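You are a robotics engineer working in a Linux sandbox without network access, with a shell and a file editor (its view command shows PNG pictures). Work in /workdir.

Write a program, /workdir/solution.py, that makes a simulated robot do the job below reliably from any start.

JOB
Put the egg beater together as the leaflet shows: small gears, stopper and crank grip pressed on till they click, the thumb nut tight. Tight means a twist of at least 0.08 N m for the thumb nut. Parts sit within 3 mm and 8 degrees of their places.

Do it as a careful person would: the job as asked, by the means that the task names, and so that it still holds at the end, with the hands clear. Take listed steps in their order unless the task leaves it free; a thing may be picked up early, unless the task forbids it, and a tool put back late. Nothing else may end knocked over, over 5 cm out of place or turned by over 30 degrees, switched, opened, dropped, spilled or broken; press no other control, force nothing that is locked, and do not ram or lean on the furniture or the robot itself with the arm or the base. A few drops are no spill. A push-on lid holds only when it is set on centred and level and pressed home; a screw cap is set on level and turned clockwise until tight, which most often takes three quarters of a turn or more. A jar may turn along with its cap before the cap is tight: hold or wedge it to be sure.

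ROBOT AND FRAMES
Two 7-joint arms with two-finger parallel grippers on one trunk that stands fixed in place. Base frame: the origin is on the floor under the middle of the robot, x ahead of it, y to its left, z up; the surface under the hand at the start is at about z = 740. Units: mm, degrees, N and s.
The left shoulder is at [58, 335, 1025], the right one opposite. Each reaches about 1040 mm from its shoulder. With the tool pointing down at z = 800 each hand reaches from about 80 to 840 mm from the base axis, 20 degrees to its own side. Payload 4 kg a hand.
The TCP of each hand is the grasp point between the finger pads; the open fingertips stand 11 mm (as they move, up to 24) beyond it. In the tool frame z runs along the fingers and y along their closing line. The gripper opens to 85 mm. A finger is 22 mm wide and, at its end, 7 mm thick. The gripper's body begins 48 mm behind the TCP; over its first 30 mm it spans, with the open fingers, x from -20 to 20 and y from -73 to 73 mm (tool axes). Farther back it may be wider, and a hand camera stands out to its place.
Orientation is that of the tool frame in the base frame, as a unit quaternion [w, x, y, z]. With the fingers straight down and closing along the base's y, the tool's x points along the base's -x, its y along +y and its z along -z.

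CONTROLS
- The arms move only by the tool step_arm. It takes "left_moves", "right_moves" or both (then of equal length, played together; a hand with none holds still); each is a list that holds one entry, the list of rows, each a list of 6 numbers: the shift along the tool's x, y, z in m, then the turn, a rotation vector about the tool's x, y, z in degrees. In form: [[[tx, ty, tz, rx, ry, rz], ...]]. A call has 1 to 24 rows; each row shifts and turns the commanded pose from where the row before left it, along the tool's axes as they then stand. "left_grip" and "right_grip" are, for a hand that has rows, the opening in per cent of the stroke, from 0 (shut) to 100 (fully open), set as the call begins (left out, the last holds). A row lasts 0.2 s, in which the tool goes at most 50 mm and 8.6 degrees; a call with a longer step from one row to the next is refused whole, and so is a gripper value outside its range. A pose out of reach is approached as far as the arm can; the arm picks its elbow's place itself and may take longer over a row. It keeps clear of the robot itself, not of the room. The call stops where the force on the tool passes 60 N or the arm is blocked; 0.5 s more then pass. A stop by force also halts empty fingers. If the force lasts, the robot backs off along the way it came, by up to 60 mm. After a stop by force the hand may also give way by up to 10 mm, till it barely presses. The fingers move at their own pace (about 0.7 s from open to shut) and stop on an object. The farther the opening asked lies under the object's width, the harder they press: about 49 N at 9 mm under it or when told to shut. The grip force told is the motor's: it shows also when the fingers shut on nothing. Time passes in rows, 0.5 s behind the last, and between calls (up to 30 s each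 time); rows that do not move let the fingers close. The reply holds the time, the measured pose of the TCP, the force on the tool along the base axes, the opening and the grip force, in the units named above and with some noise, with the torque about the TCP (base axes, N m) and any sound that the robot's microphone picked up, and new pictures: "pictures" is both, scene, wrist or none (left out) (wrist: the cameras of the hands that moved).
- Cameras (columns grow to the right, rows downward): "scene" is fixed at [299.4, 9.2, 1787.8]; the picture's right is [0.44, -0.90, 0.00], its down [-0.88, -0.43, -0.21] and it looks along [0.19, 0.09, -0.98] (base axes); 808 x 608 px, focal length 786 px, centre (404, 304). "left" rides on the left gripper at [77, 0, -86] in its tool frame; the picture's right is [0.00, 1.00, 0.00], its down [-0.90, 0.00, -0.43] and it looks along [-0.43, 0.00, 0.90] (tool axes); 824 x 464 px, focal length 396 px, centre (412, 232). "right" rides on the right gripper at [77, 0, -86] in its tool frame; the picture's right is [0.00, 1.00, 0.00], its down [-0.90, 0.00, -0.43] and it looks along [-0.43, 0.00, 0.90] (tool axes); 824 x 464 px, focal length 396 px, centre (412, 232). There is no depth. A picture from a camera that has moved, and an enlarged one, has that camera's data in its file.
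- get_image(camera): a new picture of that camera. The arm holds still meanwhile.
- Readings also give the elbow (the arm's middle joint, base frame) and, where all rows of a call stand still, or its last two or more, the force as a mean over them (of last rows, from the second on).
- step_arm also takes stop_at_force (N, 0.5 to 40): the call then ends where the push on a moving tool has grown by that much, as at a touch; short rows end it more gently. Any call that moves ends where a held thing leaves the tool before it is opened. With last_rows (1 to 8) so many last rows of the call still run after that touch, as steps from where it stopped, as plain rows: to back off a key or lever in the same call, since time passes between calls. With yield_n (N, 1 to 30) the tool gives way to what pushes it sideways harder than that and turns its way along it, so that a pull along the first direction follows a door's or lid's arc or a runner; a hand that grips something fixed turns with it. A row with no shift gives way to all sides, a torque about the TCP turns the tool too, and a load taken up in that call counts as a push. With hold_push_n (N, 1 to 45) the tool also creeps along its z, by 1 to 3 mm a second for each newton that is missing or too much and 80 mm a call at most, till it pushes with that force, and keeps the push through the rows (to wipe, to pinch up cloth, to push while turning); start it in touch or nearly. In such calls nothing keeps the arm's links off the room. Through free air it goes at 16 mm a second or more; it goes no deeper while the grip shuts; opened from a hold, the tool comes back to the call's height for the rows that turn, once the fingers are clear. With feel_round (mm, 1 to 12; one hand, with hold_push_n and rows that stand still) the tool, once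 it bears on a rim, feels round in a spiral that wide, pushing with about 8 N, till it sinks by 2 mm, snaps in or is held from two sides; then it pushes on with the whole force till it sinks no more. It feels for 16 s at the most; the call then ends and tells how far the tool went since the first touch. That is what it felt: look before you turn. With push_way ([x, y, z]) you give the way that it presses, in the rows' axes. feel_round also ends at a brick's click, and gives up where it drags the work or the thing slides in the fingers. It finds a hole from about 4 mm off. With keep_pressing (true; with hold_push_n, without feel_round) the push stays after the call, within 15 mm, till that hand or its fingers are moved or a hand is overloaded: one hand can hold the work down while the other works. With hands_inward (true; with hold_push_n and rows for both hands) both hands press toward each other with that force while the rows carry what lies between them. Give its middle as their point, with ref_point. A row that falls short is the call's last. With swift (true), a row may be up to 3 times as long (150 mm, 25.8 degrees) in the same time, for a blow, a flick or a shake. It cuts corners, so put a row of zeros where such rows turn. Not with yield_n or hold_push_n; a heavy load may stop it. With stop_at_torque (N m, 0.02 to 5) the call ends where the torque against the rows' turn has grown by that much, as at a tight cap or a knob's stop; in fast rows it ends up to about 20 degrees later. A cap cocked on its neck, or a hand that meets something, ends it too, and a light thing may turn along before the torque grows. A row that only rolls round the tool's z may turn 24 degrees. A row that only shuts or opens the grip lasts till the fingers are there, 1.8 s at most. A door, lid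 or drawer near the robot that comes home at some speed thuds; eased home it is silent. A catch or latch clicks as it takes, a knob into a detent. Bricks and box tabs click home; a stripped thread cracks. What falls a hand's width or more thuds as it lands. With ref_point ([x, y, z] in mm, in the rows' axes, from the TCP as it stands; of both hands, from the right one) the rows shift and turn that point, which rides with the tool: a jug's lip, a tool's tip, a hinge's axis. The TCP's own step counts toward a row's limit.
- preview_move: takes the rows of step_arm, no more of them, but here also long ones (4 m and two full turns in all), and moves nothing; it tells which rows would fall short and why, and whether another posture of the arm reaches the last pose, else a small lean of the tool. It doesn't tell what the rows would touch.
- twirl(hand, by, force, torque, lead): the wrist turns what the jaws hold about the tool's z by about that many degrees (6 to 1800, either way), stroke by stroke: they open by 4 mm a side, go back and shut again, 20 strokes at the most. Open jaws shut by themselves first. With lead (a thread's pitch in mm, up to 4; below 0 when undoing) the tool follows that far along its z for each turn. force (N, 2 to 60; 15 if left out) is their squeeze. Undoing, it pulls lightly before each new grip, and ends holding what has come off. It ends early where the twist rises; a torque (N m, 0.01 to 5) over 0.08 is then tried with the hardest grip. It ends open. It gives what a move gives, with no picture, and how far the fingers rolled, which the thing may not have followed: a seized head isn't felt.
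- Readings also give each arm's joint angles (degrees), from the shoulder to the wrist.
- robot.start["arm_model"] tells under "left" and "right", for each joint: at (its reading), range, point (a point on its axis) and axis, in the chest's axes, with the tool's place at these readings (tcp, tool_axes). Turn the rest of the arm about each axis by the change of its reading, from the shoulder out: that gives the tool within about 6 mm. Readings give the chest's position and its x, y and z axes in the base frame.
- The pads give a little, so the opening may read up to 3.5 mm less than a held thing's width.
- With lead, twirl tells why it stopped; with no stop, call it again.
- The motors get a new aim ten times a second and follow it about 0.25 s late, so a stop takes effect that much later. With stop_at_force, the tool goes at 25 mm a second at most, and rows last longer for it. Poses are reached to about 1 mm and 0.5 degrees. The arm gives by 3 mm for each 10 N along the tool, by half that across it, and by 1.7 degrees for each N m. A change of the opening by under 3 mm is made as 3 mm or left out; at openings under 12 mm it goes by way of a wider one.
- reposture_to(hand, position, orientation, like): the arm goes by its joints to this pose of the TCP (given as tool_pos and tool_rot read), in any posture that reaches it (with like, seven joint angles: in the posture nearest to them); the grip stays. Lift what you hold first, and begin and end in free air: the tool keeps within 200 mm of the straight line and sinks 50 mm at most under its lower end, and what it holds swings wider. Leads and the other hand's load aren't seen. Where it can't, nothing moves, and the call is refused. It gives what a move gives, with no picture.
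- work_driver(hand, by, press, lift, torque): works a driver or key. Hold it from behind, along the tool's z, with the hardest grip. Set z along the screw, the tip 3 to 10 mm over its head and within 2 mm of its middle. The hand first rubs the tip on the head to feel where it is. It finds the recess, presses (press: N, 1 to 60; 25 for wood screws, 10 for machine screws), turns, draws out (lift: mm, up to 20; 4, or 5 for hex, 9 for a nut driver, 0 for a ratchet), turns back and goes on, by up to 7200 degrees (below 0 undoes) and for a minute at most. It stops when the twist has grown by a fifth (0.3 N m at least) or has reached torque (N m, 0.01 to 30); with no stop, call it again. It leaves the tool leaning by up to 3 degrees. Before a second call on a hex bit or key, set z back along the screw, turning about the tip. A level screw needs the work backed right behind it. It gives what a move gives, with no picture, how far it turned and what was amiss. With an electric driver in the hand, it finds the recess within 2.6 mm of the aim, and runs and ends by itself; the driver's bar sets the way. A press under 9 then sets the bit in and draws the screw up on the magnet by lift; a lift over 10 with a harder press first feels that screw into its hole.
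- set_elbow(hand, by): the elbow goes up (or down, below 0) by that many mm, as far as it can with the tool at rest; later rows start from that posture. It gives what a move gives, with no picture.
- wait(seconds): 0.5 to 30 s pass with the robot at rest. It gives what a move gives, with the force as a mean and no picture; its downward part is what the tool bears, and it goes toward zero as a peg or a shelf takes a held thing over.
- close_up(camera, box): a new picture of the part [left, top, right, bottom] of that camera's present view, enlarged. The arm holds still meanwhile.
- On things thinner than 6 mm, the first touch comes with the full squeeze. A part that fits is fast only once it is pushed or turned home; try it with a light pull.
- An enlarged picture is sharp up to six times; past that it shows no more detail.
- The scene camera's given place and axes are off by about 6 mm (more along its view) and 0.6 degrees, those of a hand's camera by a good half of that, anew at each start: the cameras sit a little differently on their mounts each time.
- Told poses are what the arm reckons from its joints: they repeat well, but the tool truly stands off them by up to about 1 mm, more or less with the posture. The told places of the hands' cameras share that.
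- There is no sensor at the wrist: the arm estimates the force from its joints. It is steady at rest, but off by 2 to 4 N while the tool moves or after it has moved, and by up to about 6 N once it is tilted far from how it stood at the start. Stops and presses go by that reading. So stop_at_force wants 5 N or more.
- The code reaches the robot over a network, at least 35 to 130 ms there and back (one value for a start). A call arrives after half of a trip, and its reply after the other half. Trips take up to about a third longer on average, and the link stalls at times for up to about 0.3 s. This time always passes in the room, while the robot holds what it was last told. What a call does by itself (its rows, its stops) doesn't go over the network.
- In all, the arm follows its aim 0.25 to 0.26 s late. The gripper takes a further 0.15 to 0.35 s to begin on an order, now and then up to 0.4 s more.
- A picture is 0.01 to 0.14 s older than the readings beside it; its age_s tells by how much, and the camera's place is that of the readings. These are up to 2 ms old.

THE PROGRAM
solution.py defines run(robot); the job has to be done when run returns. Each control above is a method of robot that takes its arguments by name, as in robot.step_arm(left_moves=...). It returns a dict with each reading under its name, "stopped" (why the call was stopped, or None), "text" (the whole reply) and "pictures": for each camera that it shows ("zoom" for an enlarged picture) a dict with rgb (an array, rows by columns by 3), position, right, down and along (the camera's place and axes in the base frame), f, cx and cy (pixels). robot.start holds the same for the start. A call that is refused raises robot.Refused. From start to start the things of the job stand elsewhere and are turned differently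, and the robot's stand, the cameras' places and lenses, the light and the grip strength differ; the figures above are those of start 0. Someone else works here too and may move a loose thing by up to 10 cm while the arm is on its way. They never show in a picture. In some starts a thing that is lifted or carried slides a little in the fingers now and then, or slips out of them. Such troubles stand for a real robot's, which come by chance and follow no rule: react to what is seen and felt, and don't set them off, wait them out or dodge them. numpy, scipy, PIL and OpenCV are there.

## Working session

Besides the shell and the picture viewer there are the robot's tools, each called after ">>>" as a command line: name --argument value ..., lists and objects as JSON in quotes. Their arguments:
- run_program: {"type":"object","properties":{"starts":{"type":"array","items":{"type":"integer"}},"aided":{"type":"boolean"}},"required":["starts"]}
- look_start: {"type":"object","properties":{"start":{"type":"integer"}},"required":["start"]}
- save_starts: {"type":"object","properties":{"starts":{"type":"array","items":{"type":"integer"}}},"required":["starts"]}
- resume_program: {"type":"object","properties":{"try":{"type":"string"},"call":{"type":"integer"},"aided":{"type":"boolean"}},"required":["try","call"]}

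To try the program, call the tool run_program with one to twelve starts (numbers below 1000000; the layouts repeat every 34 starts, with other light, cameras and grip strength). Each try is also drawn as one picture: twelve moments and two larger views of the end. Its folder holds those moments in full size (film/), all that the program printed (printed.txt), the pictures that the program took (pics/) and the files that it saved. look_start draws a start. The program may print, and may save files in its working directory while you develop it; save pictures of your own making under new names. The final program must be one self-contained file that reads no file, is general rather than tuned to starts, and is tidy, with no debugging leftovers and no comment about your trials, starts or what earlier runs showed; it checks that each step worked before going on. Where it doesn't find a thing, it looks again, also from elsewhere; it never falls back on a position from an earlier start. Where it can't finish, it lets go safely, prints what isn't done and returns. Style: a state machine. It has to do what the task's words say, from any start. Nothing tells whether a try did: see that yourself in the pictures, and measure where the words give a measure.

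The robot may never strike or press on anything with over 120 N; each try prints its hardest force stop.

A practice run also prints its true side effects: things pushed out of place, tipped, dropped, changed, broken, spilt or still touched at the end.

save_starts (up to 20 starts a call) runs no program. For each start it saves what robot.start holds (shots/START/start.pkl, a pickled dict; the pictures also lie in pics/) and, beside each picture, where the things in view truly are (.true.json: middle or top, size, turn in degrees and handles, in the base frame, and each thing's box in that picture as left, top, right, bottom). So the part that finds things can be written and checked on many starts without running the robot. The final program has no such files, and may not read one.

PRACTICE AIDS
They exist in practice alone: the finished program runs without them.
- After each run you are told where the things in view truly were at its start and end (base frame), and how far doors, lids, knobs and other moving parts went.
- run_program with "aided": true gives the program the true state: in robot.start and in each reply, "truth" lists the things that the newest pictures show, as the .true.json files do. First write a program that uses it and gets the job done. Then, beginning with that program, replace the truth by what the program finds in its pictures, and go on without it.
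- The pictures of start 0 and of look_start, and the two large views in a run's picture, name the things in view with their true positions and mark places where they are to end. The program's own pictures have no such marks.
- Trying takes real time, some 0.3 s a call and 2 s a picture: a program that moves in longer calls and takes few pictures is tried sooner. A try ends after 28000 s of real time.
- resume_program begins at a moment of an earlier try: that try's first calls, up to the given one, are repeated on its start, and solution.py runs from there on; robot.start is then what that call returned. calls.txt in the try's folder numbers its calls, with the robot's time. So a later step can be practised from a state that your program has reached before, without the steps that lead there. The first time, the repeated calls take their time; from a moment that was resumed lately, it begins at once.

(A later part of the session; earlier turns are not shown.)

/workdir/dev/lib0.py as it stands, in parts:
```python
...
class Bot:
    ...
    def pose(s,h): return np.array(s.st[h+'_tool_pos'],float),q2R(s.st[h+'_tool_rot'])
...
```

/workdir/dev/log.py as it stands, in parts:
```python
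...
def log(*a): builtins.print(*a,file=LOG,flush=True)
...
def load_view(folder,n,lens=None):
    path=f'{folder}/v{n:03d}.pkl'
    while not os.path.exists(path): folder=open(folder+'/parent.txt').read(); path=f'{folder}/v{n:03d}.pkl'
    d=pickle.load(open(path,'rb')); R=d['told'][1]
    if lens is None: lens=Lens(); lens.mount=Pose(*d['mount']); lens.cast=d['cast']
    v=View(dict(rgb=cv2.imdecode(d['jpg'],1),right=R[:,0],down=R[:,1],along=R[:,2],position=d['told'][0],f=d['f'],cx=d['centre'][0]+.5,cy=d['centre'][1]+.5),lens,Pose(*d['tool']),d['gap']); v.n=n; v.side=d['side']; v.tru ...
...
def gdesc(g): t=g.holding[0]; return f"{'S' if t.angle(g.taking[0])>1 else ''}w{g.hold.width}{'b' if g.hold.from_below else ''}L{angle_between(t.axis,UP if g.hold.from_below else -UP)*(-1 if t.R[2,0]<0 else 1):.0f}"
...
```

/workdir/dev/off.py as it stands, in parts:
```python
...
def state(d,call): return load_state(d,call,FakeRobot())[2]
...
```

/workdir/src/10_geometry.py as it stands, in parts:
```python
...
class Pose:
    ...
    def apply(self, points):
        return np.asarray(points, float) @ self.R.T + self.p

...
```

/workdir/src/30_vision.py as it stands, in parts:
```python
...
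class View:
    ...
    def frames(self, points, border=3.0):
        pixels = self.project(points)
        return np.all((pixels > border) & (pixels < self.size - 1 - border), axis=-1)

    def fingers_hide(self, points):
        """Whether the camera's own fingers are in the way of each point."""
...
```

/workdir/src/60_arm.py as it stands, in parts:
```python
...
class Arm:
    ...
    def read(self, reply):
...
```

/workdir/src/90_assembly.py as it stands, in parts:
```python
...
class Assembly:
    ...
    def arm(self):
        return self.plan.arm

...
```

View /workdir/v/a.png

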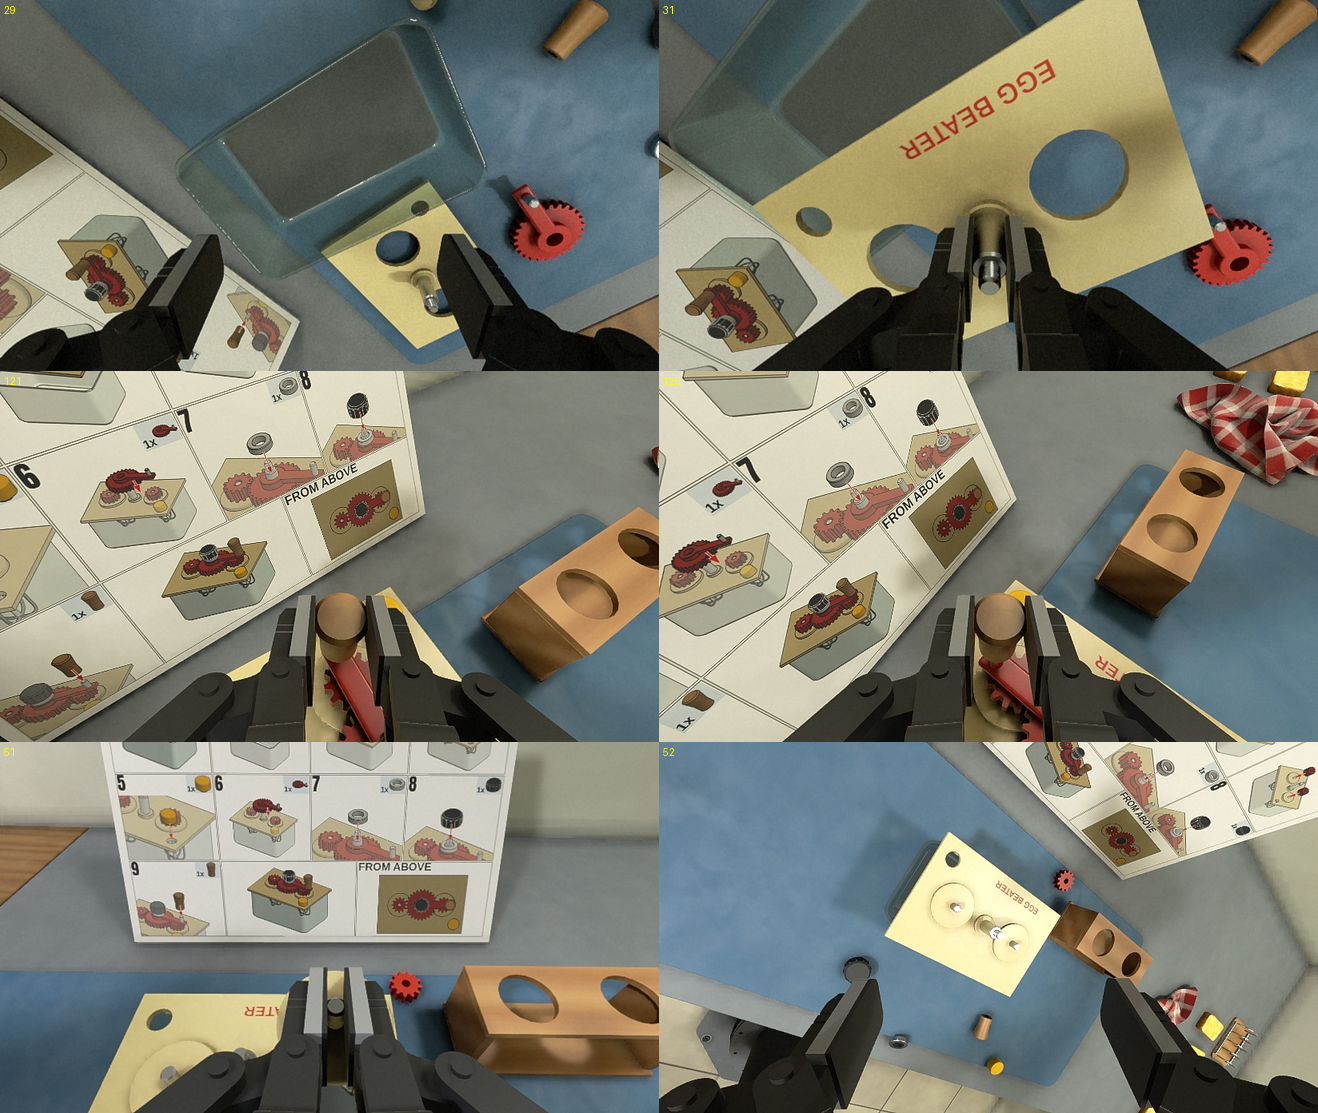

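```bash
cd /workdir; sed -n 1,94p src/30_vision.py; cat > /tmp/a.py <<'E'
exec(open('/workdir/dev/off.py').read())
rows=[]
for d in sorted(glob.glob('/workdir/runs/030_*')+glob.glob('/workdir/runs/029_*')):
    txt=open(d+'/log.txt').read()
    for m in re.finditer(r'== align @(\d+) t\d+ (.*)\n(?: +fit_[hc].*\n)+? +fit deck v(\d+) .* ok ([\d.]+)',txt):
        job=state(d,int(m[1])); v=load_view(d,int(m[3]),job.arm.lens); deck=job.work.base
        pts=deck.pose.apply(np.vstack([np.linspace(a,b,8,endpoint=False) for a,b in zip([(87,60,0),(-87,60,0),(-87,-60,0),(87,-60,0)],[(-87,60,0),(-87,-60,0),(87,-60,0),(87,60,0)])]))
        ok=(v.frames(pts)&~v.fingers_hide(pts)).reshape(4,8).mean(1)
        rows.append((round(min(ok[0]+ok[2],ok[1]+ok[3])/2,2),round(ok.mean(),2),float(m[4]),m[2][:18],gdesc(job.plan.grasp)))
rows.sort()
for r in rows[:26]: print(r)
print(len(rows),np.percentile([r[0] for r in rows],[25,50,75]))
E
python3 /tmp/a.py
```

```text
# ---------------------------------------------------------------------------
# Pictures, and fitting shapes to the edges in them
# ---------------------------------------------------------------------------

DIRECTIONS = 8
EDGE_UNIT, UNSEEN = 120.0, -128
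GREY_AND_TINTS = np.vstack([np.full(3, 1 / 3), 1.4 * (np.eye(3) - 1 / 3)])


def disc(radius):
    return cv2.getStructuringElement(cv2.MORPH_ELLIPSE, (2 * radius + 1, 2 * radius + 1))


class Lens:
    """What has been learnt about one camera: how it really sits, and the tint that it gives to grey."""

    def __init__(self):
        self.mount = Pose()
        self.cast = np.zeros(2)


class View:
    """A picture from a hand's camera."""

    def __init__(self, picture, lens, tool, gap):
        self.rgb = np.ascontiguousarray(picture["rgb"])
        axes = np.column_stack([picture["right"], picture["down"], picture["along"]])
        self.told = Pose(picture["position"], Rotation.from_matrix(axes).as_matrix())
        self.f = float(picture["f"])
        self.centre = np.array([picture["cx"], picture["cy"]], float) - 0.5
        self.size = np.array(self.rgb.shape[1::-1])
        self.lens, self.tool, self.gap = lens, tool, gap
        self.levels = []

    @property
    def camera(self):
        return self.told @ self.lens.mount

    def project(self, points):
        q = self.camera.local(points)
        return self.centre + self.f * q[..., :2] / np.maximum(q[..., 2:], 1.0)

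    def rays(self, pixels):
        flat = (np.asarray(pixels, float) - self.centre) / self.f
        return unit(np.concatenate([flat, np.ones_like(flat[..., :1])], axis=-1) @ self.camera.R.T)

    def on_level(self, pixels, z):
        """Where the pixels' rays meet the level plane at height z."""
        rays, eye = self.rays(pixels), self.camera.p
        return eye + rays * (z - eye[2]) / np.minimum(rays[..., 2:], -1e-3)

    def scale(self, point):
        """Pixels per mm at a point."""
        return self.f / np.maximum(self.camera.local(point)[..., 2], 1.0)

    def frames(self, points, border=3.0):
        pixels = self.project(points)
        return np.all((pixels > border) & (pixels < self.size - 1 - border), axis=-1)

    def fingers_hide(self, points):
        """Whether the camera's own fingers are in the way of each point."""
        column, row = np.clip(np.rint(self.project(points)), 0, self.size - 1).astype(int).T
        hidden = self.fingers[row, column]
        if hidden.any():
            eye = self.tool.local(self.camera.p)
            rays = self.tool.local(points[hidden]) - eye + 1e-9
            a, b = np.transpose(finger_blocks(self.gap) - eye, (1, 2, 0))[..., None] / rays.T[:, None]
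            enter, leave = np.minimum(a, b).max(axis=0), np.maximum(a, b).min(axis=0)
            hidden[hidden] = ((enter < leave) & (enter < 1.0) & (leave > 0.0)).any(axis=0)
        return hidden

    def cover(self, point_sets, grow=0):
        """A mask of the picture's pixels that the convex hulls of some sets of points take up."""
        mask = np.zeros(self.rgb.shape[:2], np.uint8)
        for points in point_sets:
            points = points[self.camera.local(points)[:, 2] > 5.0]
            if len(points) > 2:
                cv2.fillConvexPoly(mask, cv2.convexHull(np.rint(self.project(points)).astype(np.int32)), 1)
        return cv2.dilate(mask, disc(grow)) > 0

    def fingers(self):
        return self.cover([self.tool.apply(box_skin(low, high, 15.0)) for low, high in finger_blocks(self.gap)], 3)

    def raw_tints(self):
        """Per pixel, how much redder and how much yellower it is than it is green and blue."""
        red, green, blue = cv2.split(cv2.GaussianBlur(np.log(self.rgb.astype(np.float32) + 8.0), (0, 0), 1.0))
        return np.dstack([red - green, green - blue]).astype(np.float16)

    @property
    def tints(self):
(np.float64(0.0), np.float64(0.09), 0.0, 'crank grip pressed', 'w23L60')
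(np.float64(0.0), np.float64(0.09), 0.0, 'crank grip pressed', 'w23L60')
(np.float64(0.0), np.float64(0.09), 0.0, 'crank grip pressed', 'w23L60')
(np.float64(0.0), np.float64(0.12), 0.0, 'crank grip pressed', 'w23L60')
(np.float64(0.0), np.float64(0.12), 0.0, 'crank grip pressed', 'w23L60')
(np.float64(0.06), np.float64(0.16), 0.0, 'crank grip pressed', 'w23L60')
(np.float64(0.06), np.float64(0.16), 0.0, 'crank grip pressed', 'w23L60')
(np.float64(0.06), np.float64(0.16), 0.33, 'crank grip pressed', 'w23L60')
(np.float64(0.06), np.float64(0.16), 0.37, 'crank grip pressed', 'w23L60')
(np.float64(0.06), np.float64(0.16), 0.37, 'crank grip pressed', 'w23L60')
(np.float64(0.06), np.float64(0.25), 0.87, 'stopper pressed in', 'w24L10')
(np.float64(0.06), np.float64(0.28), 0.97, 'stopper pressed in', 'w24L40')
(np.float64(0.12), np.float64(0.16), 0.78, 'stopper pressed in', 'w24L10')
(np.float64(0.12), np.float64(0.31), 0.77, 'stopper pressed in', 'w24L20')
(np.float64(0.12), np.float64(0.31), 0.85, 'stopper pressed in', 'w24L-10')
(np.float64(0.19), np.float64(0.22), 0.47, 'crank grip pressed', 'w23L50')
(np.float64(0.19), np.float64(0.22), 0.53, 'crank grip pressed', 'w23L50')
(np.float64(0.19), np.float64(0.34), 0.83, 'stopper pressed in', 'w24L20')
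(np.float64(0.19), np.float64(0.41), 0.73, 'first small gear p', 'w31L0')
(np.float64(0.19), np.float64(0.44), 0.91, 'second small gear ', 'w31L10')
(np.float64(0.19), np.float64(0.47), 0.97, 'thumb nut tight ', 'w30L0')
(np.float64(0.19), np.float64(0.5), 0.81, 'first small gear p', 'w31L20')
(np.float64(0.25), np.float64(0.31), 0.98, 'second whisk in it', 'w8L70')
(np.float64(0.25), np.float64(0.44), 0.72, 'first small gear p', 'w31L0')
(np.float64(0.25), np.float64(0.44), 0.86, 'first small gear p', 'w31L0')
(np.float64(0.25), np.float64(0.44), 0.87, 'first small gear p', 'w31L0')
197 [0.38 0.5  0.62]
```

```bash
cd /workdir && wc -l src/*.py && cat src/90_assembly.py
```

```text
   108 src/10_geometry.py
   210 src/20_shapes.py
   335 src/30_vision.py
   221 src/40_kit.py
    45 src/45_gripper.py
   106 src/50_world.py
   266 src/60_arm.py
   172 src/65_finding.py
    55 src/70_views.py
   166 src/72_lookout.py
   261 src/75_planning.py
   181 src/80_steps.py
   487 src/90_assembly.py
  2613 total


# ---------------------------------------------------------------------------
# The state machine
# ---------------------------------------------------------------------------

class Assembly:
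    """Each state is a method that returns the next one; trouble in any of them leads to recover."""

    HOVER = 9.0
    MOST_SETBACKS = 6
    PROBES = np.vstack([np.zeros(3), ring(1.0, 0.0, 6), np.zeros(3), ring(2.0, 0.0, 12)])
    TURN = 120
    STEADYING_FORCE = 10.0

    def __init__(self, robot):
        self.robot = robot
        self.world = World()
        self.arms = [Arm(robot, side, self.world) for side in ("left", "right")]
        self.arms[0].partner, self.arms[1].partner = self.arms[::-1]
        self.lookout = Lookout(self.world, self.arms)
        self.work = Work(self.world, self.lookout)
        self.step = self.work.steps[1]
        self.calibrated = self.relaying = self.on_the_work = self.looked_over = False
        self.plan = self.goal = self.trouble = None
        self.twins, self.probes, self.views, self.doubts = [], [], [], []
        self.crank_settings = 0

    def run(self):
        self.go_on(self.survey)

    def go_on(self, state):
        while state is not None:
            try:
                state = state()
            except (Trouble, self.robot.Refused) as trouble:
                self.trouble = trouble
                state = self.recover

    @property
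    def part(self):
        return self.step.part

    @property
    def arm(self):
        return self.plan.arm

    # Getting to know the table

    def survey(self):
        self.lookout.survey()
        return self.calibrate

    def calibrate(self):
        for arm in self.arms[::-1]:
            self.lookout.calibrate(arm)
        self.calibrated = True
        return self.take_stock

    def look_afresh(self):
        self.work.find()
        self.lookout.look_afresh(self.part)
        return self.take_stock

    def take_stock(self):
        self.lookout.take_stock([step.kind for step in self.work.steps if not step.done])
        self.work.steps[0].part = self.world.the(TUB)
        return self.next_step

    # Fetching a part

    def next_step(self):
        self.step, self.on_the_work = next((step for step in self.work.steps if not step.done), None), False
        if self.step is None:
            return self.look_it_over
        seat = self.work.seat(self.step)
        loose = self.world.loose(self.step.kind)
        if not loose:
            return self.search_seat
        self.step.part, *self.twins = sorted(loose, key=lambda thing: thing.pose.distance(seat))
        return self.locate

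    def search_seat(self):
        """A part that is nowhere on the table may be in its place already."""
        step = self.step
        step.part, self.twins = Thing(step.kind, self.work.seat(step).raised(step.rest)), []
        if not self.lookout.inspect(step.part, 20.0):
            raise Trouble(f"no loose {step.kind.name} is to be seen")
        self.world.things.append(step.part)
        return self.judge

    def locate(self):
        if not (self.lookout.inspect(self.part, 8.0) or self.lookout.inspect(self.part, 35.0)):
            raise Trouble(f"the {self.part.kind.name} is not where it was")
        return self.judge if self.work.has_caught(self.step) else self.choose_grasp

    def choose_grasp(self):
        step, planner = self.step, Planner(self.part, self.arms, self.step.grasps_tried)
        self.part.pose, self.on_the_work = planner.pose, False
        seat, rise = self.work.seat(step), step.entry + self.HOVER
        direct, relay = planner.to(seat, step.period, rise), None
        if direct is None or (direct.cost > 7.0 and not self.relaying):
            relay = planner.by_way_of_mat(seat, step.period, rise, np.inf if direct is None else direct.cost - 1.0)
        if direct is None and relay is None:
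            if not self.twins:
                raise Trouble(f"the {step.kind.name} cannot be taken as it lies")
            step.part = self.twins.pop(0)
            return self.locate
        self.plan, self.relaying = relay or direct, relay is not None
        return self.sight_tub if step.kind is DECK and not self.relaying else self.pick

    def sight_tub(self):
        """Measure the tub with the arm that will bring the deck, which then hides it."""
        arm, tub = self.arm, self.work.base
        arm.travel((self.plan.goal @ self.plan.holding).raised(50.0), opening=STROKE)
        pose, merit = fit_closely(tub.shape, tub.pose, [arm.look()], 5.0, LEVEL)
        if merit > PLAIN:
            tub.pose = pose
        elif self.world.shelf(self.part.pose.p) is None:
            raise Trouble("the tub is not where it was")
        return self.pick

    def pick(self):
        arm, plan, part = self.arm, self.plan, self.part
        tool = part.pose @ plan.taking
        self.step.grasps_tried.append((arm, tool))
        arm.travel(backed(tool, STAND_OFF), [tool, tool.shifted(plan.way_out * STAND_OFF)], plan.grasp.opening)
        view, screens = arm.look(part.middle, part.shape.radius + 6.0), self.world.screens(part.middle, (part,))
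        pose, merit = fit_closely(part.shape, part.pose, [view], 3.0, across(view, part.pose), screens, 4)
        if merit > 0.4:
            part.pose, tool = pose, pose @ plan.taking
        elif self.world.shows(part, view.camera.p) > 0.6:
            raise Trouble(f"the {part.kind.name} is not where it was")

        arm.go([backed(tool, 22.0)], 12.0)
        for _ in range(2):
            if arm.tool.distance(tool) > 1.2:
                arm.touch(tool, 3.0, 9.0)
        if arm.tool.distance(tool) > 2.5:
            raise Trouble(f"the fingers met something on their way to the {part.kind.name}")
        arm.set_gap(0.0)
        if not plan.grasp.hold.fills(arm.gap):
            raise Trouble(f"the fingers missed the {part.kind.name}")

        error = arm.tool.inverse() @ tool
        arm.load = Thing(part.kind, plan.holding.inverse().shifted(error.p * (1.0, 0.0, 1.0)))
        self.world.things.remove(part)
        if self.step.fastening and self.work.offset(self.step)[0] < 6.0 and self.world.shelf(part.pose.p):
            if self.is_engaged():
                return self.leave_in_place
        arm.go([arm.tool.shifted(plan.way_out * STAND_OFF)], 10.0)
        self.probes = list(self.PROBES)
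        return self.lay_down if self.relaying else self.carry

    # Handling the held part

    def require_hold(self):
        if not self.plan.grasp.hold.fills(self.arm.gap):
            raise Trouble(f"the {self.part.kind.name} has slipped out of the fingers")

    def measure_load(self):
        """See how the part sits in the fingers; the picture, if it shows there."""
        arm, part = self.arm, self.part
        self.require_hold()
        part.pose = arm.tool @ arm.load.pose
        view = arm.look(part.middle - UP * 8.0, part.shape.radius + 14.0)
        pose, merit = fit_held(part.shape, part.pose, view)
        if merit < 0.4:
            return None
        part.pose, arm.load.pose = pose, arm.tool.inverse() @ pose
        return view

    def height(self):
        """How far the held part is above its goal."""
        return float((self.arm.tool @ self.arm.load.pose).p[2] - self.goal.p[2])

    def lower(self, tool, height, stride):
        """Lower the held part, pushing on past light touches, till it is nearly down at a height."""
        for force in (8.0, 8.0, 12.0):
            touched = self.arm.touch(tool, stride, force)
            self.require_hold()
            if not touched or self.height() < height + 1.3:
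                return

    def is_engaged(self):
        """Lift the held part a little. If the deck comes along, the part has taken hold, and is set back."""
        arm, low = self.arm, self.arm.tool
        arm.go([low.raised(4.0)], 4.0)
        self.part.pose = arm.tool @ arm.load.pose
        self.step.engaged = self.work.has_risen(arm.look(), self.part)
        if self.step.engaged:
            arm.touch(low, 1.2, 8.0)
        return self.step.engaged

    def let_go(self):
        arm = self.arm
        self.part.pose, arm.load = arm.tool @ arm.load.pose, None
        self.world.things.append(self.part)
        arm.set_gap(self.plan.grasp.hold.width + PLAY)
        arm.withdraw()

    def lay_down(self):
        """Lay the part on the mat, to take it anew."""
        arm, self.goal = self.arm, self.plan.goal
        tool = self.goal @ arm.load.pose.inverse()
        arm.travel(tool.raised(25.0), [tool])
        self.measure_load()
        self.lower((self.goal @ arm.load.pose.inverse()).raised(-15.0), 0.0, 2.0)
        self.let_go()
        return self.locate

    # Putting the part in its place

    def carry(self):
        arm = self.arm
        tool = self.work.seat(self.step, self.plan.goal) @ arm.load.pose.inverse()
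        arm.travel(tool.raised(self.step.entry + self.HOVER), [tool])
        return self.align

    def align(self):
        """Measure the part and its seat with one camera from one place, so that the arm's errors drop out."""
        arm, step, work = self.arm, self.step, self.work
        near = self.measure_load()
        if near is None:
            raise Trouble(f"the {step.kind.name} does not show in the fingers")
        wide = near if step.kind is DECK else arm.look()
        if not work.track([wide], held=self.part):
            self.count_setback()
            work.find()
            return self.carry
        work.track_host(step, [near if step.host.kind is WHISK else wide])
        self.goal = work.seat(step, self.part.pose)
        tool = self.goal @ arm.load.pose.inverse()
        if self.world.clearance([tool.raised(step.catch / 2)], self.plan.grasp.skin)[0] < 0.0:
            raise Trouble(f"the {step.kind.name} has slid too far in the fingers")
        arm.settle(tool.raised(step.entry + 3.0))
        return self.set_down

    def set_down(self):
        """Lower the part; where it bears on the rim, lift it and try a little to the side."""
        arm, step = self.arm, self.step
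        arm.heard_click, over = False, step.mouth + 2.5
        probes, self.probes = self.probes[:7], self.probes[7:]
        for probe in probes:
            tool = self.goal.shifted(probe * (1.3 + step.play)) @ arm.load.pose.inverse()
            if self.height() > over + 2.0:
                self.lower(tool.raised(over), over, 3.0)
            if self.height() > over + 2.0:
                break
            arm.settle(tool.raised(over))
            self.lower(tool.raised(step.rest - 4.5), step.rest, 1.2)
            if step.rest - 3.8 < self.height() < step.catch or (step.fastening == "screw" and self.is_engaged()):
                step.engaged |= arm.heard_click and step.fastening == "press"
                return self.leave_in_place
            arm.go([tool.raised(over)], 4.0)
        if not self.probes:
            raise Trouble(f"the {step.kind.name} does not go into its place")
        return self.sight_crank if step.host.kind is WHEEL else self.carry

    def sight_crank(self):
        """The crank may have been pushed aside, and the held part hides it from above."""
        views = self.lookout.views_round(self.step.host.part)
        self.work.track(views)
        self.work.track_crank(views)
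        return self.carry

    def leave_in_place(self):
        self.let_go()
        self.on_the_work = True
        return self.check

    def check(self):
        """See where the part has come to lie; look closely if it doesn't seem right."""
        step, part, work = self.step, self.part, self.work
        self.views = views = self.lookout.views_round(part)
        if not work.track(views, part):
            work.find(part)
            self.views = views = self.lookout.views_round(part)
        pose, merit = fit_closely(part.shape, part.pose, views, 3.0, FREE, work.screens(part))
        if merit > PLAIN:
            part.pose = pose
        work.track_crank(views, part)
        work.track_host(step, views)
        if merit > PLAIN and (work.has_caught(step) if step.fastening else work.is_home(step)):
            return self.judge
        if step.engaged:
            part.pose = work.seat(step, part.pose).raised(float(np.clip(work.offset(step)[1], 0.0, step.rest)))
        elif not (self.lookout.inspect(part, 20.0) or self.lookout.inspect(part, 55.0)):
            self.on_the_work = False
            raise Trouble(f"the {part.kind.name} is not to be seen in its place")
        return self.judge

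    def judge(self):
        """Decide from where the part lies what it needs next."""
        step, work = self.step, self.work
        if step.clicked or (work.is_home(step) and (step.tight or not step.fastening)):
            work.build_in(step)
            return self.review
        if not (step.fastening and work.has_caught(step)):
            self.count_setback()
            return self.choose_grasp
        self.on_the_work = True
        step.fastenings_tried += 1
        if step.fastenings_tried <= 3:
            return self.press if step.fastening == "press" else self.tighten
        self.doubts.append(step.name)
        work.build_in(step)
        return self.review

    def review(self):
        """A whisk that has been knocked out of its hole has to be put in again."""
        work, self.on_the_work = self.work, False
        for step in work.free_whisks():
            part = step.part
            if fit(part.shape, part.pose, self.views, 2.0, LEVEL, work.screens(part))[1] > PLAIN:
                continue
            found = self.lookout.inspect(part, 25.0)
            if found and work.is_home(step):
                work.build_in(step)
                continue
            step.done = part.built_in = False
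            step.setbacks += 1
            if not found:
                self.world.things.remove(part)
        return self.next_step

    @staticmethod
    def reach_first(options, way):
        """Bring the first arm that can to the start of its way; way gives the poses and the opening for an option."""
        for arm, tool in options[:40:5]:
            with contextlib.suppress(OutOfReach):
                (start, *onward), opening = way(tool)
                arm.travel(start, onward, opening)
                return arm, tool
        raise OutOfReach("no arm reaches the part on the work")

    def press(self):
        """Press the part home with shut fingertips, harder and harder, till it clicks."""
        arm, tool = self.reach_first(plan_presses(self.arms, self.part, self.step.host.part),
                                     lambda pose: ([pose.raised(25.0), pose], 0.0))
        arm.heard_click = False
        arm.go([tool.raised(6.0)], 6.0)
        arm.touch(tool.raised(-2.0), 1.5, 6.0)
        arm.press(further=3.0 * (self.step.fastenings_tried > 1))
        self.step.engaged = arm.heard_click
        arm.set_gap(2 * PLAY)
        arm.go([arm.tool.raised(35.0)], 7.0)
        return self.check

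    def tighten(self):
        """Turn the nut down in strokes, bearing on it so that the tub doesn't turn along, till it takes a twist."""
        nut, step, opening = self.part, self.step, NUT.holds[0].width + PLAY

        def tool_at(grip, turned):
            return Pose((*self.work.seat(step).p[:2], nut.pose.p[2])).spun(-turned) @ grip

        arm, grip = self.reach_first(plan_strokes(self.arms, nut, self.TURN), lambda grip: (
            [tool_at(grip, 0).raised(30.0)] + [tool_at(grip, self.TURN * k / 2) for k in range(3)], opening))

        def stroke(start, by, pace, **options):
            """Take the nut, turn it, and tell how far that went and what twist it then bore."""
            poses = [tool_at(grip, start + by * share) for share in np.linspace(0, 1, 1 + math.ceil(by / pace))]
            arm.settle(poses[0])
            arm.set_gap(0.0)
            if not NUT.holds[0].fills(arm.gap):
                raise Trouble("the fingers missed the thumb nut")
            arm.bear_down([row_between(a, b) for a, b in zip(poses, poses[1:])] + [STILL] * 3,
                          self.STEADYING_FORCE, **options)
            went, twist = poses[0].angle(arm.tool), arm.twist
            nut.pose = nut.pose.raised(-min(THREAD_PITCH * went / 360, max(self.work.offset(step)[1], 0.0)))
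            arm.set_gap(opening)
            arm.go([tool_at(grip, start + went * share) for share in np.linspace(1, 0, 2 + int(went / 8))])
            return went, twist

        idle_twists = []
        for count in range(round((max(self.work.offset(step)[1], 0.0) / THREAD_PITCH + 2.5) * 360 / self.TURN)):
            if count % 4 == 0:
                self.work.track([arm.look()], nut)
            went, twist = stroke(0, self.TURN, 8.0, stop_at_torque=0.3)
            if went > self.TURN - 4.0:
                idle_twists.append(twist)
            elif self.work.offset(step)[1] < 2.0:
                least = 0.22 + float(np.median(idle_twists[:8] or [0.0]))
                step.tight = all(stroke(0, 12, 1.0)[1] > least for _ in range(2))
                if step.tight:
                    break
        arm.withdraw()
        return self.check

    def set_crank(self):
        """Take the crank by its grip, loosely, and bring it round to where the leaflet shows it."""
        work, step, width = self.work, self.work.step_for(GRIP), GRIP.holds[0].width
        self.crank_settings += 1
        turned, spin = work.crank_turn(), Pose(R=work.step_for(WHEEL).part.pose.R)

        def tool_at(grip, share):
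            return work.seat(step.host).spun(share * turned) @ Pose(step.seat) @ grip

        options = [(arm, spin.inverse() @ grip) for arm, grip in plan_strokes(self.arms, step.part, 0)]
        arm, grip = self.reach_first(
            [(arm, grip) for arm, grip in options if abs(grip.R[1, 1]) > 0.85],
            lambda grip: ([tool_at(grip, 1).raised(35.0), tool_at(grip, 1), tool_at(grip, 0)], width + PLAY))
        work.track([arm.look()])
        if not arm.touch(tool_at(grip, 1), 3.0, 9.0):
            arm.set_gap(width + 1.0)
            arm.go([tool_at(grip, share) for share in np.linspace(1, 0, 5)], 1.0)
            arm.settle(tool_at(grip, 0))
            arm.set_gap(width + PLAY)
        arm.withdraw()
        return self.look_it_over

    # Ending, well or badly

    def count_setback(self):
        self.step.setbacks += 1
        if self.step.setbacks > self.MOST_SETBACKS:
            raise Trouble("too many tries have failed")

    def free_hands(self):
        """Lay down what is still held, and take open fingers away from everything."""
        for arm in self.arms:
            if arm.load is not None and self.plan.grasp.hold.fills(arm.gap):
                with contextlib.suppress(Trouble, self.robot.Refused):
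                    self.plan.goal = plan_laying_down(arm, self.plan.grasp)
                    self.lay_down()
            if arm.load is not None and self.plan.grasp.hold.fills(arm.gap):
                arm.touch(arm.tool.raised(TABLE - arm.tool.p[2]), 4.0, 8.0)
            arm.load = None
            if arm.tool.p[2] < MAT + 200.0:
                arm.set_gap(min(arm.gap + PLAY, STROKE))
                arm.withdraw()

    def recover(self):
        step = self.step or self.work.steps[-1]
        step.setbacks += 1
        if step.setbacks > self.MOST_SETBACKS + 2:
            return self.finish
        self.free_hands()
        self.relaying = False
        if step.setbacks > self.MOST_SETBACKS:
            return self.finish
        if self.step is None:
            return self.look_it_over
        if not self.calibrated:
            return self.survey
        if self.on_the_work:
            return self.check
        return self.next_step if isinstance(self.trouble, OutOfReach) and step.setbacks < 3 else self.look_afresh

    def look_it_over(self):
        """Make sure that later steps have left the earlier ones as they were."""
        work = self.work
        views = self.lookout.views_round(work.base, distance=110.0)
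        if not work.track(views):
            self.doubts.append(work.steps[1].name)
        work.track_crank(views)
        if abs(work.crank_turn()) > 2.0 and self.crank_settings < 2:
            return self.set_crank
        if abs(work.crank_turn()) > 7.0:
            self.doubts.append("crank as the leaflet shows it")
        for step in work.steps[2:]:
            part = step.part
            part.pose, _ = fit(part.shape, part.pose, views, 2.0, LEVEL, work.screens(part))
            hits = np.concatenate([Matches(view, part.shape, part.pose, 2.4, work.screens(part)).hits(0.8)
                                   for view in views])
            if not work.is_home(step) or (len(hits) > 40 and hits.mean() < LIKELY):
                self.doubts.append(step.name)
        self.looked_over = True
        return self.finish

    def finish(self):
        for arm in self.arms:
            with contextlib.suppress(Trouble, self.robot.Refused):
                arm.go_home()
        left = [step.name for step in self.work.steps if not step.done]
        if left:
            print(f"Not done: {'; '.join(left)}. The last trouble: {self.trouble}.")
        elif not self.looked_over:
            print(f"All steps are done, but the work could not be looked over: {self.trouble}.")
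        elif not self.doubts:
            print("The egg beater is put together.")
        if self.doubts:
            print(f"Could not make sure of: {'; '.join(dict.fromkeys(self.doubts))}.")


def run(robot):
    Assembly(robot).run()
```

```bash
cd /workdir && cat src/75_planning.py
```

```text
# ---------------------------------------------------------------------------
# Choosing how to take a part and set it down
# ---------------------------------------------------------------------------

SPINS = np.arange(0, 360, 15)
PLAY = 10.0
BRUSH = 3.4


def exit_shifts(way):
    return [way * mm for mm in (5, 12, 25, STAND_OFF)] + [way * STAND_OFF + UP * mm for mm in (20, 45, 70)]


class Grasp:
    """A way of holding a part: the tool's pose in the part's frame, at each of the spins about its axis.

    In a skew grasp the fingers come down askew to a lying part, which swings into line as they shut.
    """

    def __init__(self, kind, hold, tool, cost, skew=0.0):
        self.hold, self.cost = hold, hold.penalty + cost + abs(skew) / 20
        play = PLAY + 0.5 * abs(skew)
        self.opening = hold.width + play
        self.skin, self.core = gripper_skin(hold.width, play), gripper_skin(hold.width, play, BRUSH)
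        pivot = Pose(UP * np.mean(hold.span))
        askew = pivot @ Pose(R=turn((1, 0, 0), skew)) @ pivot.inverse() @ tool
        self.holding, self.taking = ([Pose().spun(spin) @ pose for spin in SPINS] for pose in (tool, askew))
        skin = gripper_skin(hold.width + play - 7.0, 7.0)
        tools = self.taking if kind.shape.spin_period == 360 else self.taking[:1]
        gaps = [min(kind.shape.distance(backed(t, mm).apply(skin)).min() for mm in (0, 15)) for t in tools]
        self.usable = np.resize(np.array(gaps) > 1.0, len(SPINS)) & np.isfinite(cost)


def round_grasp(kind, hold, lean, depth, shallow=False, skew=0.0):
    """The tool leans about its closing line, and the pads' leading corner goes to a depth.

    A shallow grasp keeps the pads within the part's girth, so that they clear the top that it lies on.
    """
    tip, side = fingertip(hold.width), 1.0 if lean <= 0 else -1.0
    aside = float(np.interp(abs(lean), (0, 20, 45, 70), (11, 5, 0, -5)))
    if shallow:
        aside = max(aside, PAD_WIDTH * math.cos(math.radians(lean)) - hold.width / 2 + 1.5, -2.6)
    R = turn((0, 1, 0), lean) @ FINGERS_DOWN
    corner = R @ (side * PAD_WIDTH / 2, 0.0, tip)
    flip = turn((1, 0, 0), 180 if hold.from_below else 0)
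    tool = Pose(UP * depth + flip @ (np.array([-side * aside, 0.0, 0.0]) - corner), flip @ R)
    sideways, _, along = tool.local(UP * np.linspace(*hold.span, 12)[:, None]).T
    bite = float(np.minimum(PAD_WIDTH / 2 - np.abs(sideways), tip - along).max())
    cost = abs(lean) / 30 + 0.3 * max(0.0, 6.0 - bite) + 0.1 * shallow + 0.1 * (lean < 0)
    return Grasp(kind, hold, tool, cost if bite > 2.2 else np.inf, skew)


def end_grasp(kind, hold, depth, side):
    tool = Pose((fingertip(hold.width) - depth, 0.0, np.mean(hold.span)), frame((-1, 0, 0), (0, side, 0)))
    return Grasp(kind, hold, tool, 0.15 * (max(hold.depths) - depth))


@functools.lru_cache(maxsize=None)
def grasps(kind):
    """Every grasp of a part, the plainest first."""
    result = []
    for hold in kind.holds:
        if hold.endwise:
            result += [end_grasp(kind, hold, depth, side) for depth in hold.depths for side in (1, -1)]
            continue
        for lean, depth in itertools.product(hold.leans, hold.depths):
            result.append(round_grasp(kind, hold, lean, depth))
            if 20 < hold.width < 32 and abs(lean) >= 20:
                result.append(round_grasp(kind, hold, lean, depth, shallow=True))
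            if 20 < hold.width < 32 and abs(lean) >= 70 and max(kind.rests) > 45:
                result += [round_grasp(kind, hold, lean, depth, skew=skew) for skew in (-30, -15, 15, 30)]
    return sorted((grasp for grasp in result if grasp.usable.any()), key=lambda grasp: grasp.cost)


def rate_tools(arm, tools, skin, skip, rise=0.0, core=None):
    """What it costs to bring the tool to each of some poses and away again; inf where it can't be done.

    With a core, the gripper's skin may brush things at a high cost, as long as that core stays clear.
    """
    world, costs, core = arm.world, np.full(len(tools), np.inf), skin if core is None else core
    strains = np.array([arm.strain(tool) if tool.axis[2] < -0.25 else np.inf for tool in tools])
    for k in np.flatnonzero(strains < 1.0):
        strains[k] = max(strains[k], arm.strain(backed(tools[k], STAND_OFF)), arm.strain(tools[k].raised(rise)))
    able = np.flatnonzero(strains < 1.0)
    standing = [thing for thing in world.things if thing.kind is not MAT_KIND]
    able = able[world.clearance([tools[k] for k in able], skin[skin[:, 2] > -60.0], standing) > 0.4]
    able = able[world.clearance([tools[k] for k in able], core, skip) > 0.4]
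    way_in = ((0, 6), (15, 2), (30, 0), (STAND_OFF, 0), (STAND_OFF, 25), (STAND_OFF, 55))
    for k in able:
        near = [backed(tools[k], back).raised(up) for back, up in way_in]
        room = world.clearance(near, skin, skip).min()
        if room > 1.0 or (core is not skin and world.clearance(near, core, skip).min() > 0.4):
            costs[k] = (1.5 * strains[k] ** 2 + (angle_between(tools[k].axis, -UP) / 45) ** 2
                        + float(np.interp(room, (-3.0, 1.0, 7.0), (12.0, 1.8, 0.0)))
                        + 0.1 * world.trespass(tools[k].apply(skin), tools[k].p))
    return costs


@dataclass
class Plan:
    """One arm takes a part with a grasp, moves it out along a way, and sets it down at a goal."""
    cost: float
    arm: Arm
    grasp: Grasp
    taking: Pose
    holding: Pose
    way_out: np.ndarray
    goal: Pose


class Planner:
    """Plans for one part as it lies."""

    def __init__(self, thing, arms, banned=()):
        self.thing, self.arms, self.banned = thing, arms, banned
        self.world = arms[0].world
        hull = thing.hull
        self.pose = thing.pose.raised(float(np.clip((self.world.floor(hull) - hull[:, 2]).max(), 0.0, 2.0)))
        self.pick_costs, self.ways_out = {}, {}

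    def picks(self, arm, grasp):
        if (arm, grasp) not in self.pick_costs:
            tools = [self.pose @ tool for tool in grasp.taking]
            costs = rate_tools(arm, tools, grasp.skin, (self.thing,), 80.0, grasp.core)
            costs[~grasp.usable] = np.inf
            for k, tool in enumerate(tools):
                costs[k] += 2.0 * sum(arm is other and tool.angle(pose) < 25 for other, pose in self.banned)
            self.pick_costs[arm, grasp] = costs
        return self.pick_costs[arm, grasp]

    def room(self, pose, skin, shifts):
        return self.world.clearance([pose.shifted(shift) for shift in shifts], skin, (self.thing,)).min()

    def exits(self):
        """The ways along which the part itself can come free."""
        hull = self.thing.shape.hull
        least = min(self.room(self.pose, hull, [np.zeros(3)]), 0.0) - 1.0
        ways = [UP] + [slanted(slant, azimuth) for slant in (30, 60, 85) for azimuth in range(0, 360, 45)]
        return [way for way in ways if self.room(self.pose, hull, exit_shifts(way)) > least]

    def way_out(self, grasp, k):
        """The steepest exit that the gripper can follow too, or None."""
        if (grasp, k) not in self.ways_out:
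            tool, skin = self.pose @ grasp.taking[k], gripper_skin(grasp.hold.width)
            if self.room(tool, skin, [np.zeros(3)]) < 0.0:
                skin = gripper_skin(grasp.hold.width, 0.0, BRUSH)
            least = min(self.room(tool, skin, [np.zeros(3)]) - 0.3, 0.5)
            self.ways_out[grasp, k] = next(
                (way for way in self.exits if self.room(tool, skin, exit_shifts(way)) > least), None)
        return self.ways_out[grasp, k]

    def hidden(self, tool):
        """The share of the part that the camera cannot see as the fingers stand before it."""
        return 1.0 - self.world.shows(self.thing, backed(self.pose @ tool, STAND_OFF).apply(CAMERA_IN_TOOL.p))

    def to(self, goal, period, rise, limit=np.inf):
        """The cheapest plan that brings the part to a goal, spun by any multiple of period."""
        best = None
        allowed = (SPINS[None] - SPINS[:, None]) % period == 0
        for grasp, arm in itertools.product(grasps(self.thing.kind), self.arms):
            if grasp.cost >= limit:
                break
            picks = self.picks(arm, grasp)
            if grasp.cost + picks.min() >= limit:
                continue
            places = rate_tools(arm, [goal @ tool for tool in grasp.holding], grasp.skin, (self.thing,), rise)
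            totals = np.where(allowed, grasp.cost + picks[:, None] + places[None], np.inf)
            for k in np.argsort(totals.min(axis=1)):
                j = int(totals[k].argmin())
                if totals[k, j] >= limit:
                    break
                way = self.way_out(grasp, k)
                if way is None:
                    continue
                cost = totals[k, j] + angle_between(way, UP) / 60 + 1.5 * self.hidden(grasp.taking[k])
                if cost < limit:
                    limit, spun = cost, goal.spun(SPINS[j] - SPINS[k])
                    best = Plan(cost, arm, grasp, grasp.taking[k], grasp.holding[k], way, spun)
        return best

    def by_way_of_mat(self, goal, period, rise, limit=np.inf):
        """The first half of the cheapest plan that lays the part on the mat and takes it anew."""
        best, kind, world = None, self.thing.kind, self.world
        for spot in free_spots(world, self.thing, (self.thing.pose.p + goal.p) / 2, kind.shape.radius + 10.0):
            for rest in rests_at(kind, spot):
                first = self.to(rest, 15, 40.0, limit)
                if first is not None:
                    with world.supposing(self.thing, first.goal):
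                        second = Planner(self.thing, self.arms).to(goal, period, rise, limit - first.cost)
                    if second is not None:
                        best, limit = first, first.cost + second.cost
            if best is not None:
                break
        return best


def rests_at(kind, spot):
    """The ways that a part may be laid on a spot of the mat, but for its spin."""
    return [resting(kind.shape, turn(heading(azimuth), tilt), spot, MAT)
            for tilt in kind.rests for azimuth in (range(0, 360, 45) if tilt else (0,))]


def free_spots(world, thing, near, least_room):
    """A few roomy places on the mat, well apart, those that are handy for both arms first."""
    places = world.the(MAT_KIND).pose.apply(level_shifts(130, 320, 15) + UP * MAT_THICKNESS)
    room = np.full(len(places), 120.0)
    for other in world.things:
        if other is not thing and other.kind is not MAT_KIND:
            room = np.minimum(room, other.shape.distance(other.pose.local(places + 10 * UP)))
    worth = room - 0.15 * np.linalg.norm(places - near, axis=1) - 0.15 * np.linalg.norm(places - (520, 0, MAT), axis=1)
    worth[room < least_room] = -np.inf
    spots = []
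    while len(spots) < 4 and np.isfinite(worth.max()):
        spots.append(places[worth.argmax()])
        worth[np.linalg.norm(places - spots[-1], axis=1) < 110] = -np.inf
    return spots


def plan_laying_down(arm, grasp):
    """Where on the mat a held part is best laid: in a way that it rests, or failing that as it hangs."""
    world, load = arm.world, arm.load
    spots = free_spots(world, load, arm.tool.p, 0.6 * load.shape.radius)
    if not spots:
        raise Trouble("there is no room on the mat")
    for spot in spots:
        rests = [rest.spun(spin) for rest in rests_at(load.kind, spot) for spin in SPINS]
        costs = rate_tools(arm, [rest @ load.pose.inverse() for rest in rests], grasp.skin, (), 40.0)
        costs[world.clearance([rest.raised(4.0) for rest in rests], load.shape.hull) < 3.5] = np.inf
        if np.isfinite(costs.min()):
            return rests[int(costs.argmin())]
    return resting(load.shape, (arm.tool @ load.pose).R, spots[0], MAT)


def plan_presses(arms, part, host):
    """Arms and tool poses whose shut fingertips meet the middle of a part's top, the best first."""
    top, options = part.pose.apply(UP * part.shape.hull[:, 2].max()), []
    for lean, arm in itertools.product(range(-30, 31, 10), arms):
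        R = turn((0, 1, 0), lean) @ FINGERS_DOWN
        tip = (-np.sign(lean) * PAD_WIDTH / 2, 0.0, fingertip(0.0))
        tools = [Pose(top).spun(spin) @ Pose(-R @ tip, R) for spin in SPINS]
        costs = rate_tools(arm, tools, gripper_skin(0, 2 * PLAY), (part, host), 35.0)
        options += [(cost + abs(lean) / 10 + tool.angle(arm.tool) / 180 + tool.distance(arm.tool) / 600, arm, tool)
                    for cost, tool in zip(costs, tools) if np.isfinite(cost)]
    return [option[1:] for option in sorted(options, key=lambda option: option[0])]


def plan_strokes(arms, part, stroke):
    """Arms and grasps from which a part on the work can be turned clockwise by a stroke, the best first."""
    options, count, hold = [], 1 + stroke // (SPINS[1] - SPINS[0]), part.kind.holds[0]
    for lean, arm in itertools.product(range(-30, 31, 10), arms):
        grasp = round_grasp(part.kind, hold, lean, hold.depths[0])
        tools = [Pose(part.pose.p) @ tool for tool in grasp.holding]
        costs = rate_tools(arm, tools, grasp.skin, (part,), 10.0)
        for k, tool in enumerate(tools):
            cost = np.take(costs, k - np.arange(count), mode="wrap").max()
            if np.isfinite(cost):
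                options.append((cost + abs(lean) / 10 + tool.angle(arm.tool) / 900, arm, grasp.holding[k]))
    return [option[1:] for option in sorted(options, key=lambda option: option[0])]
```

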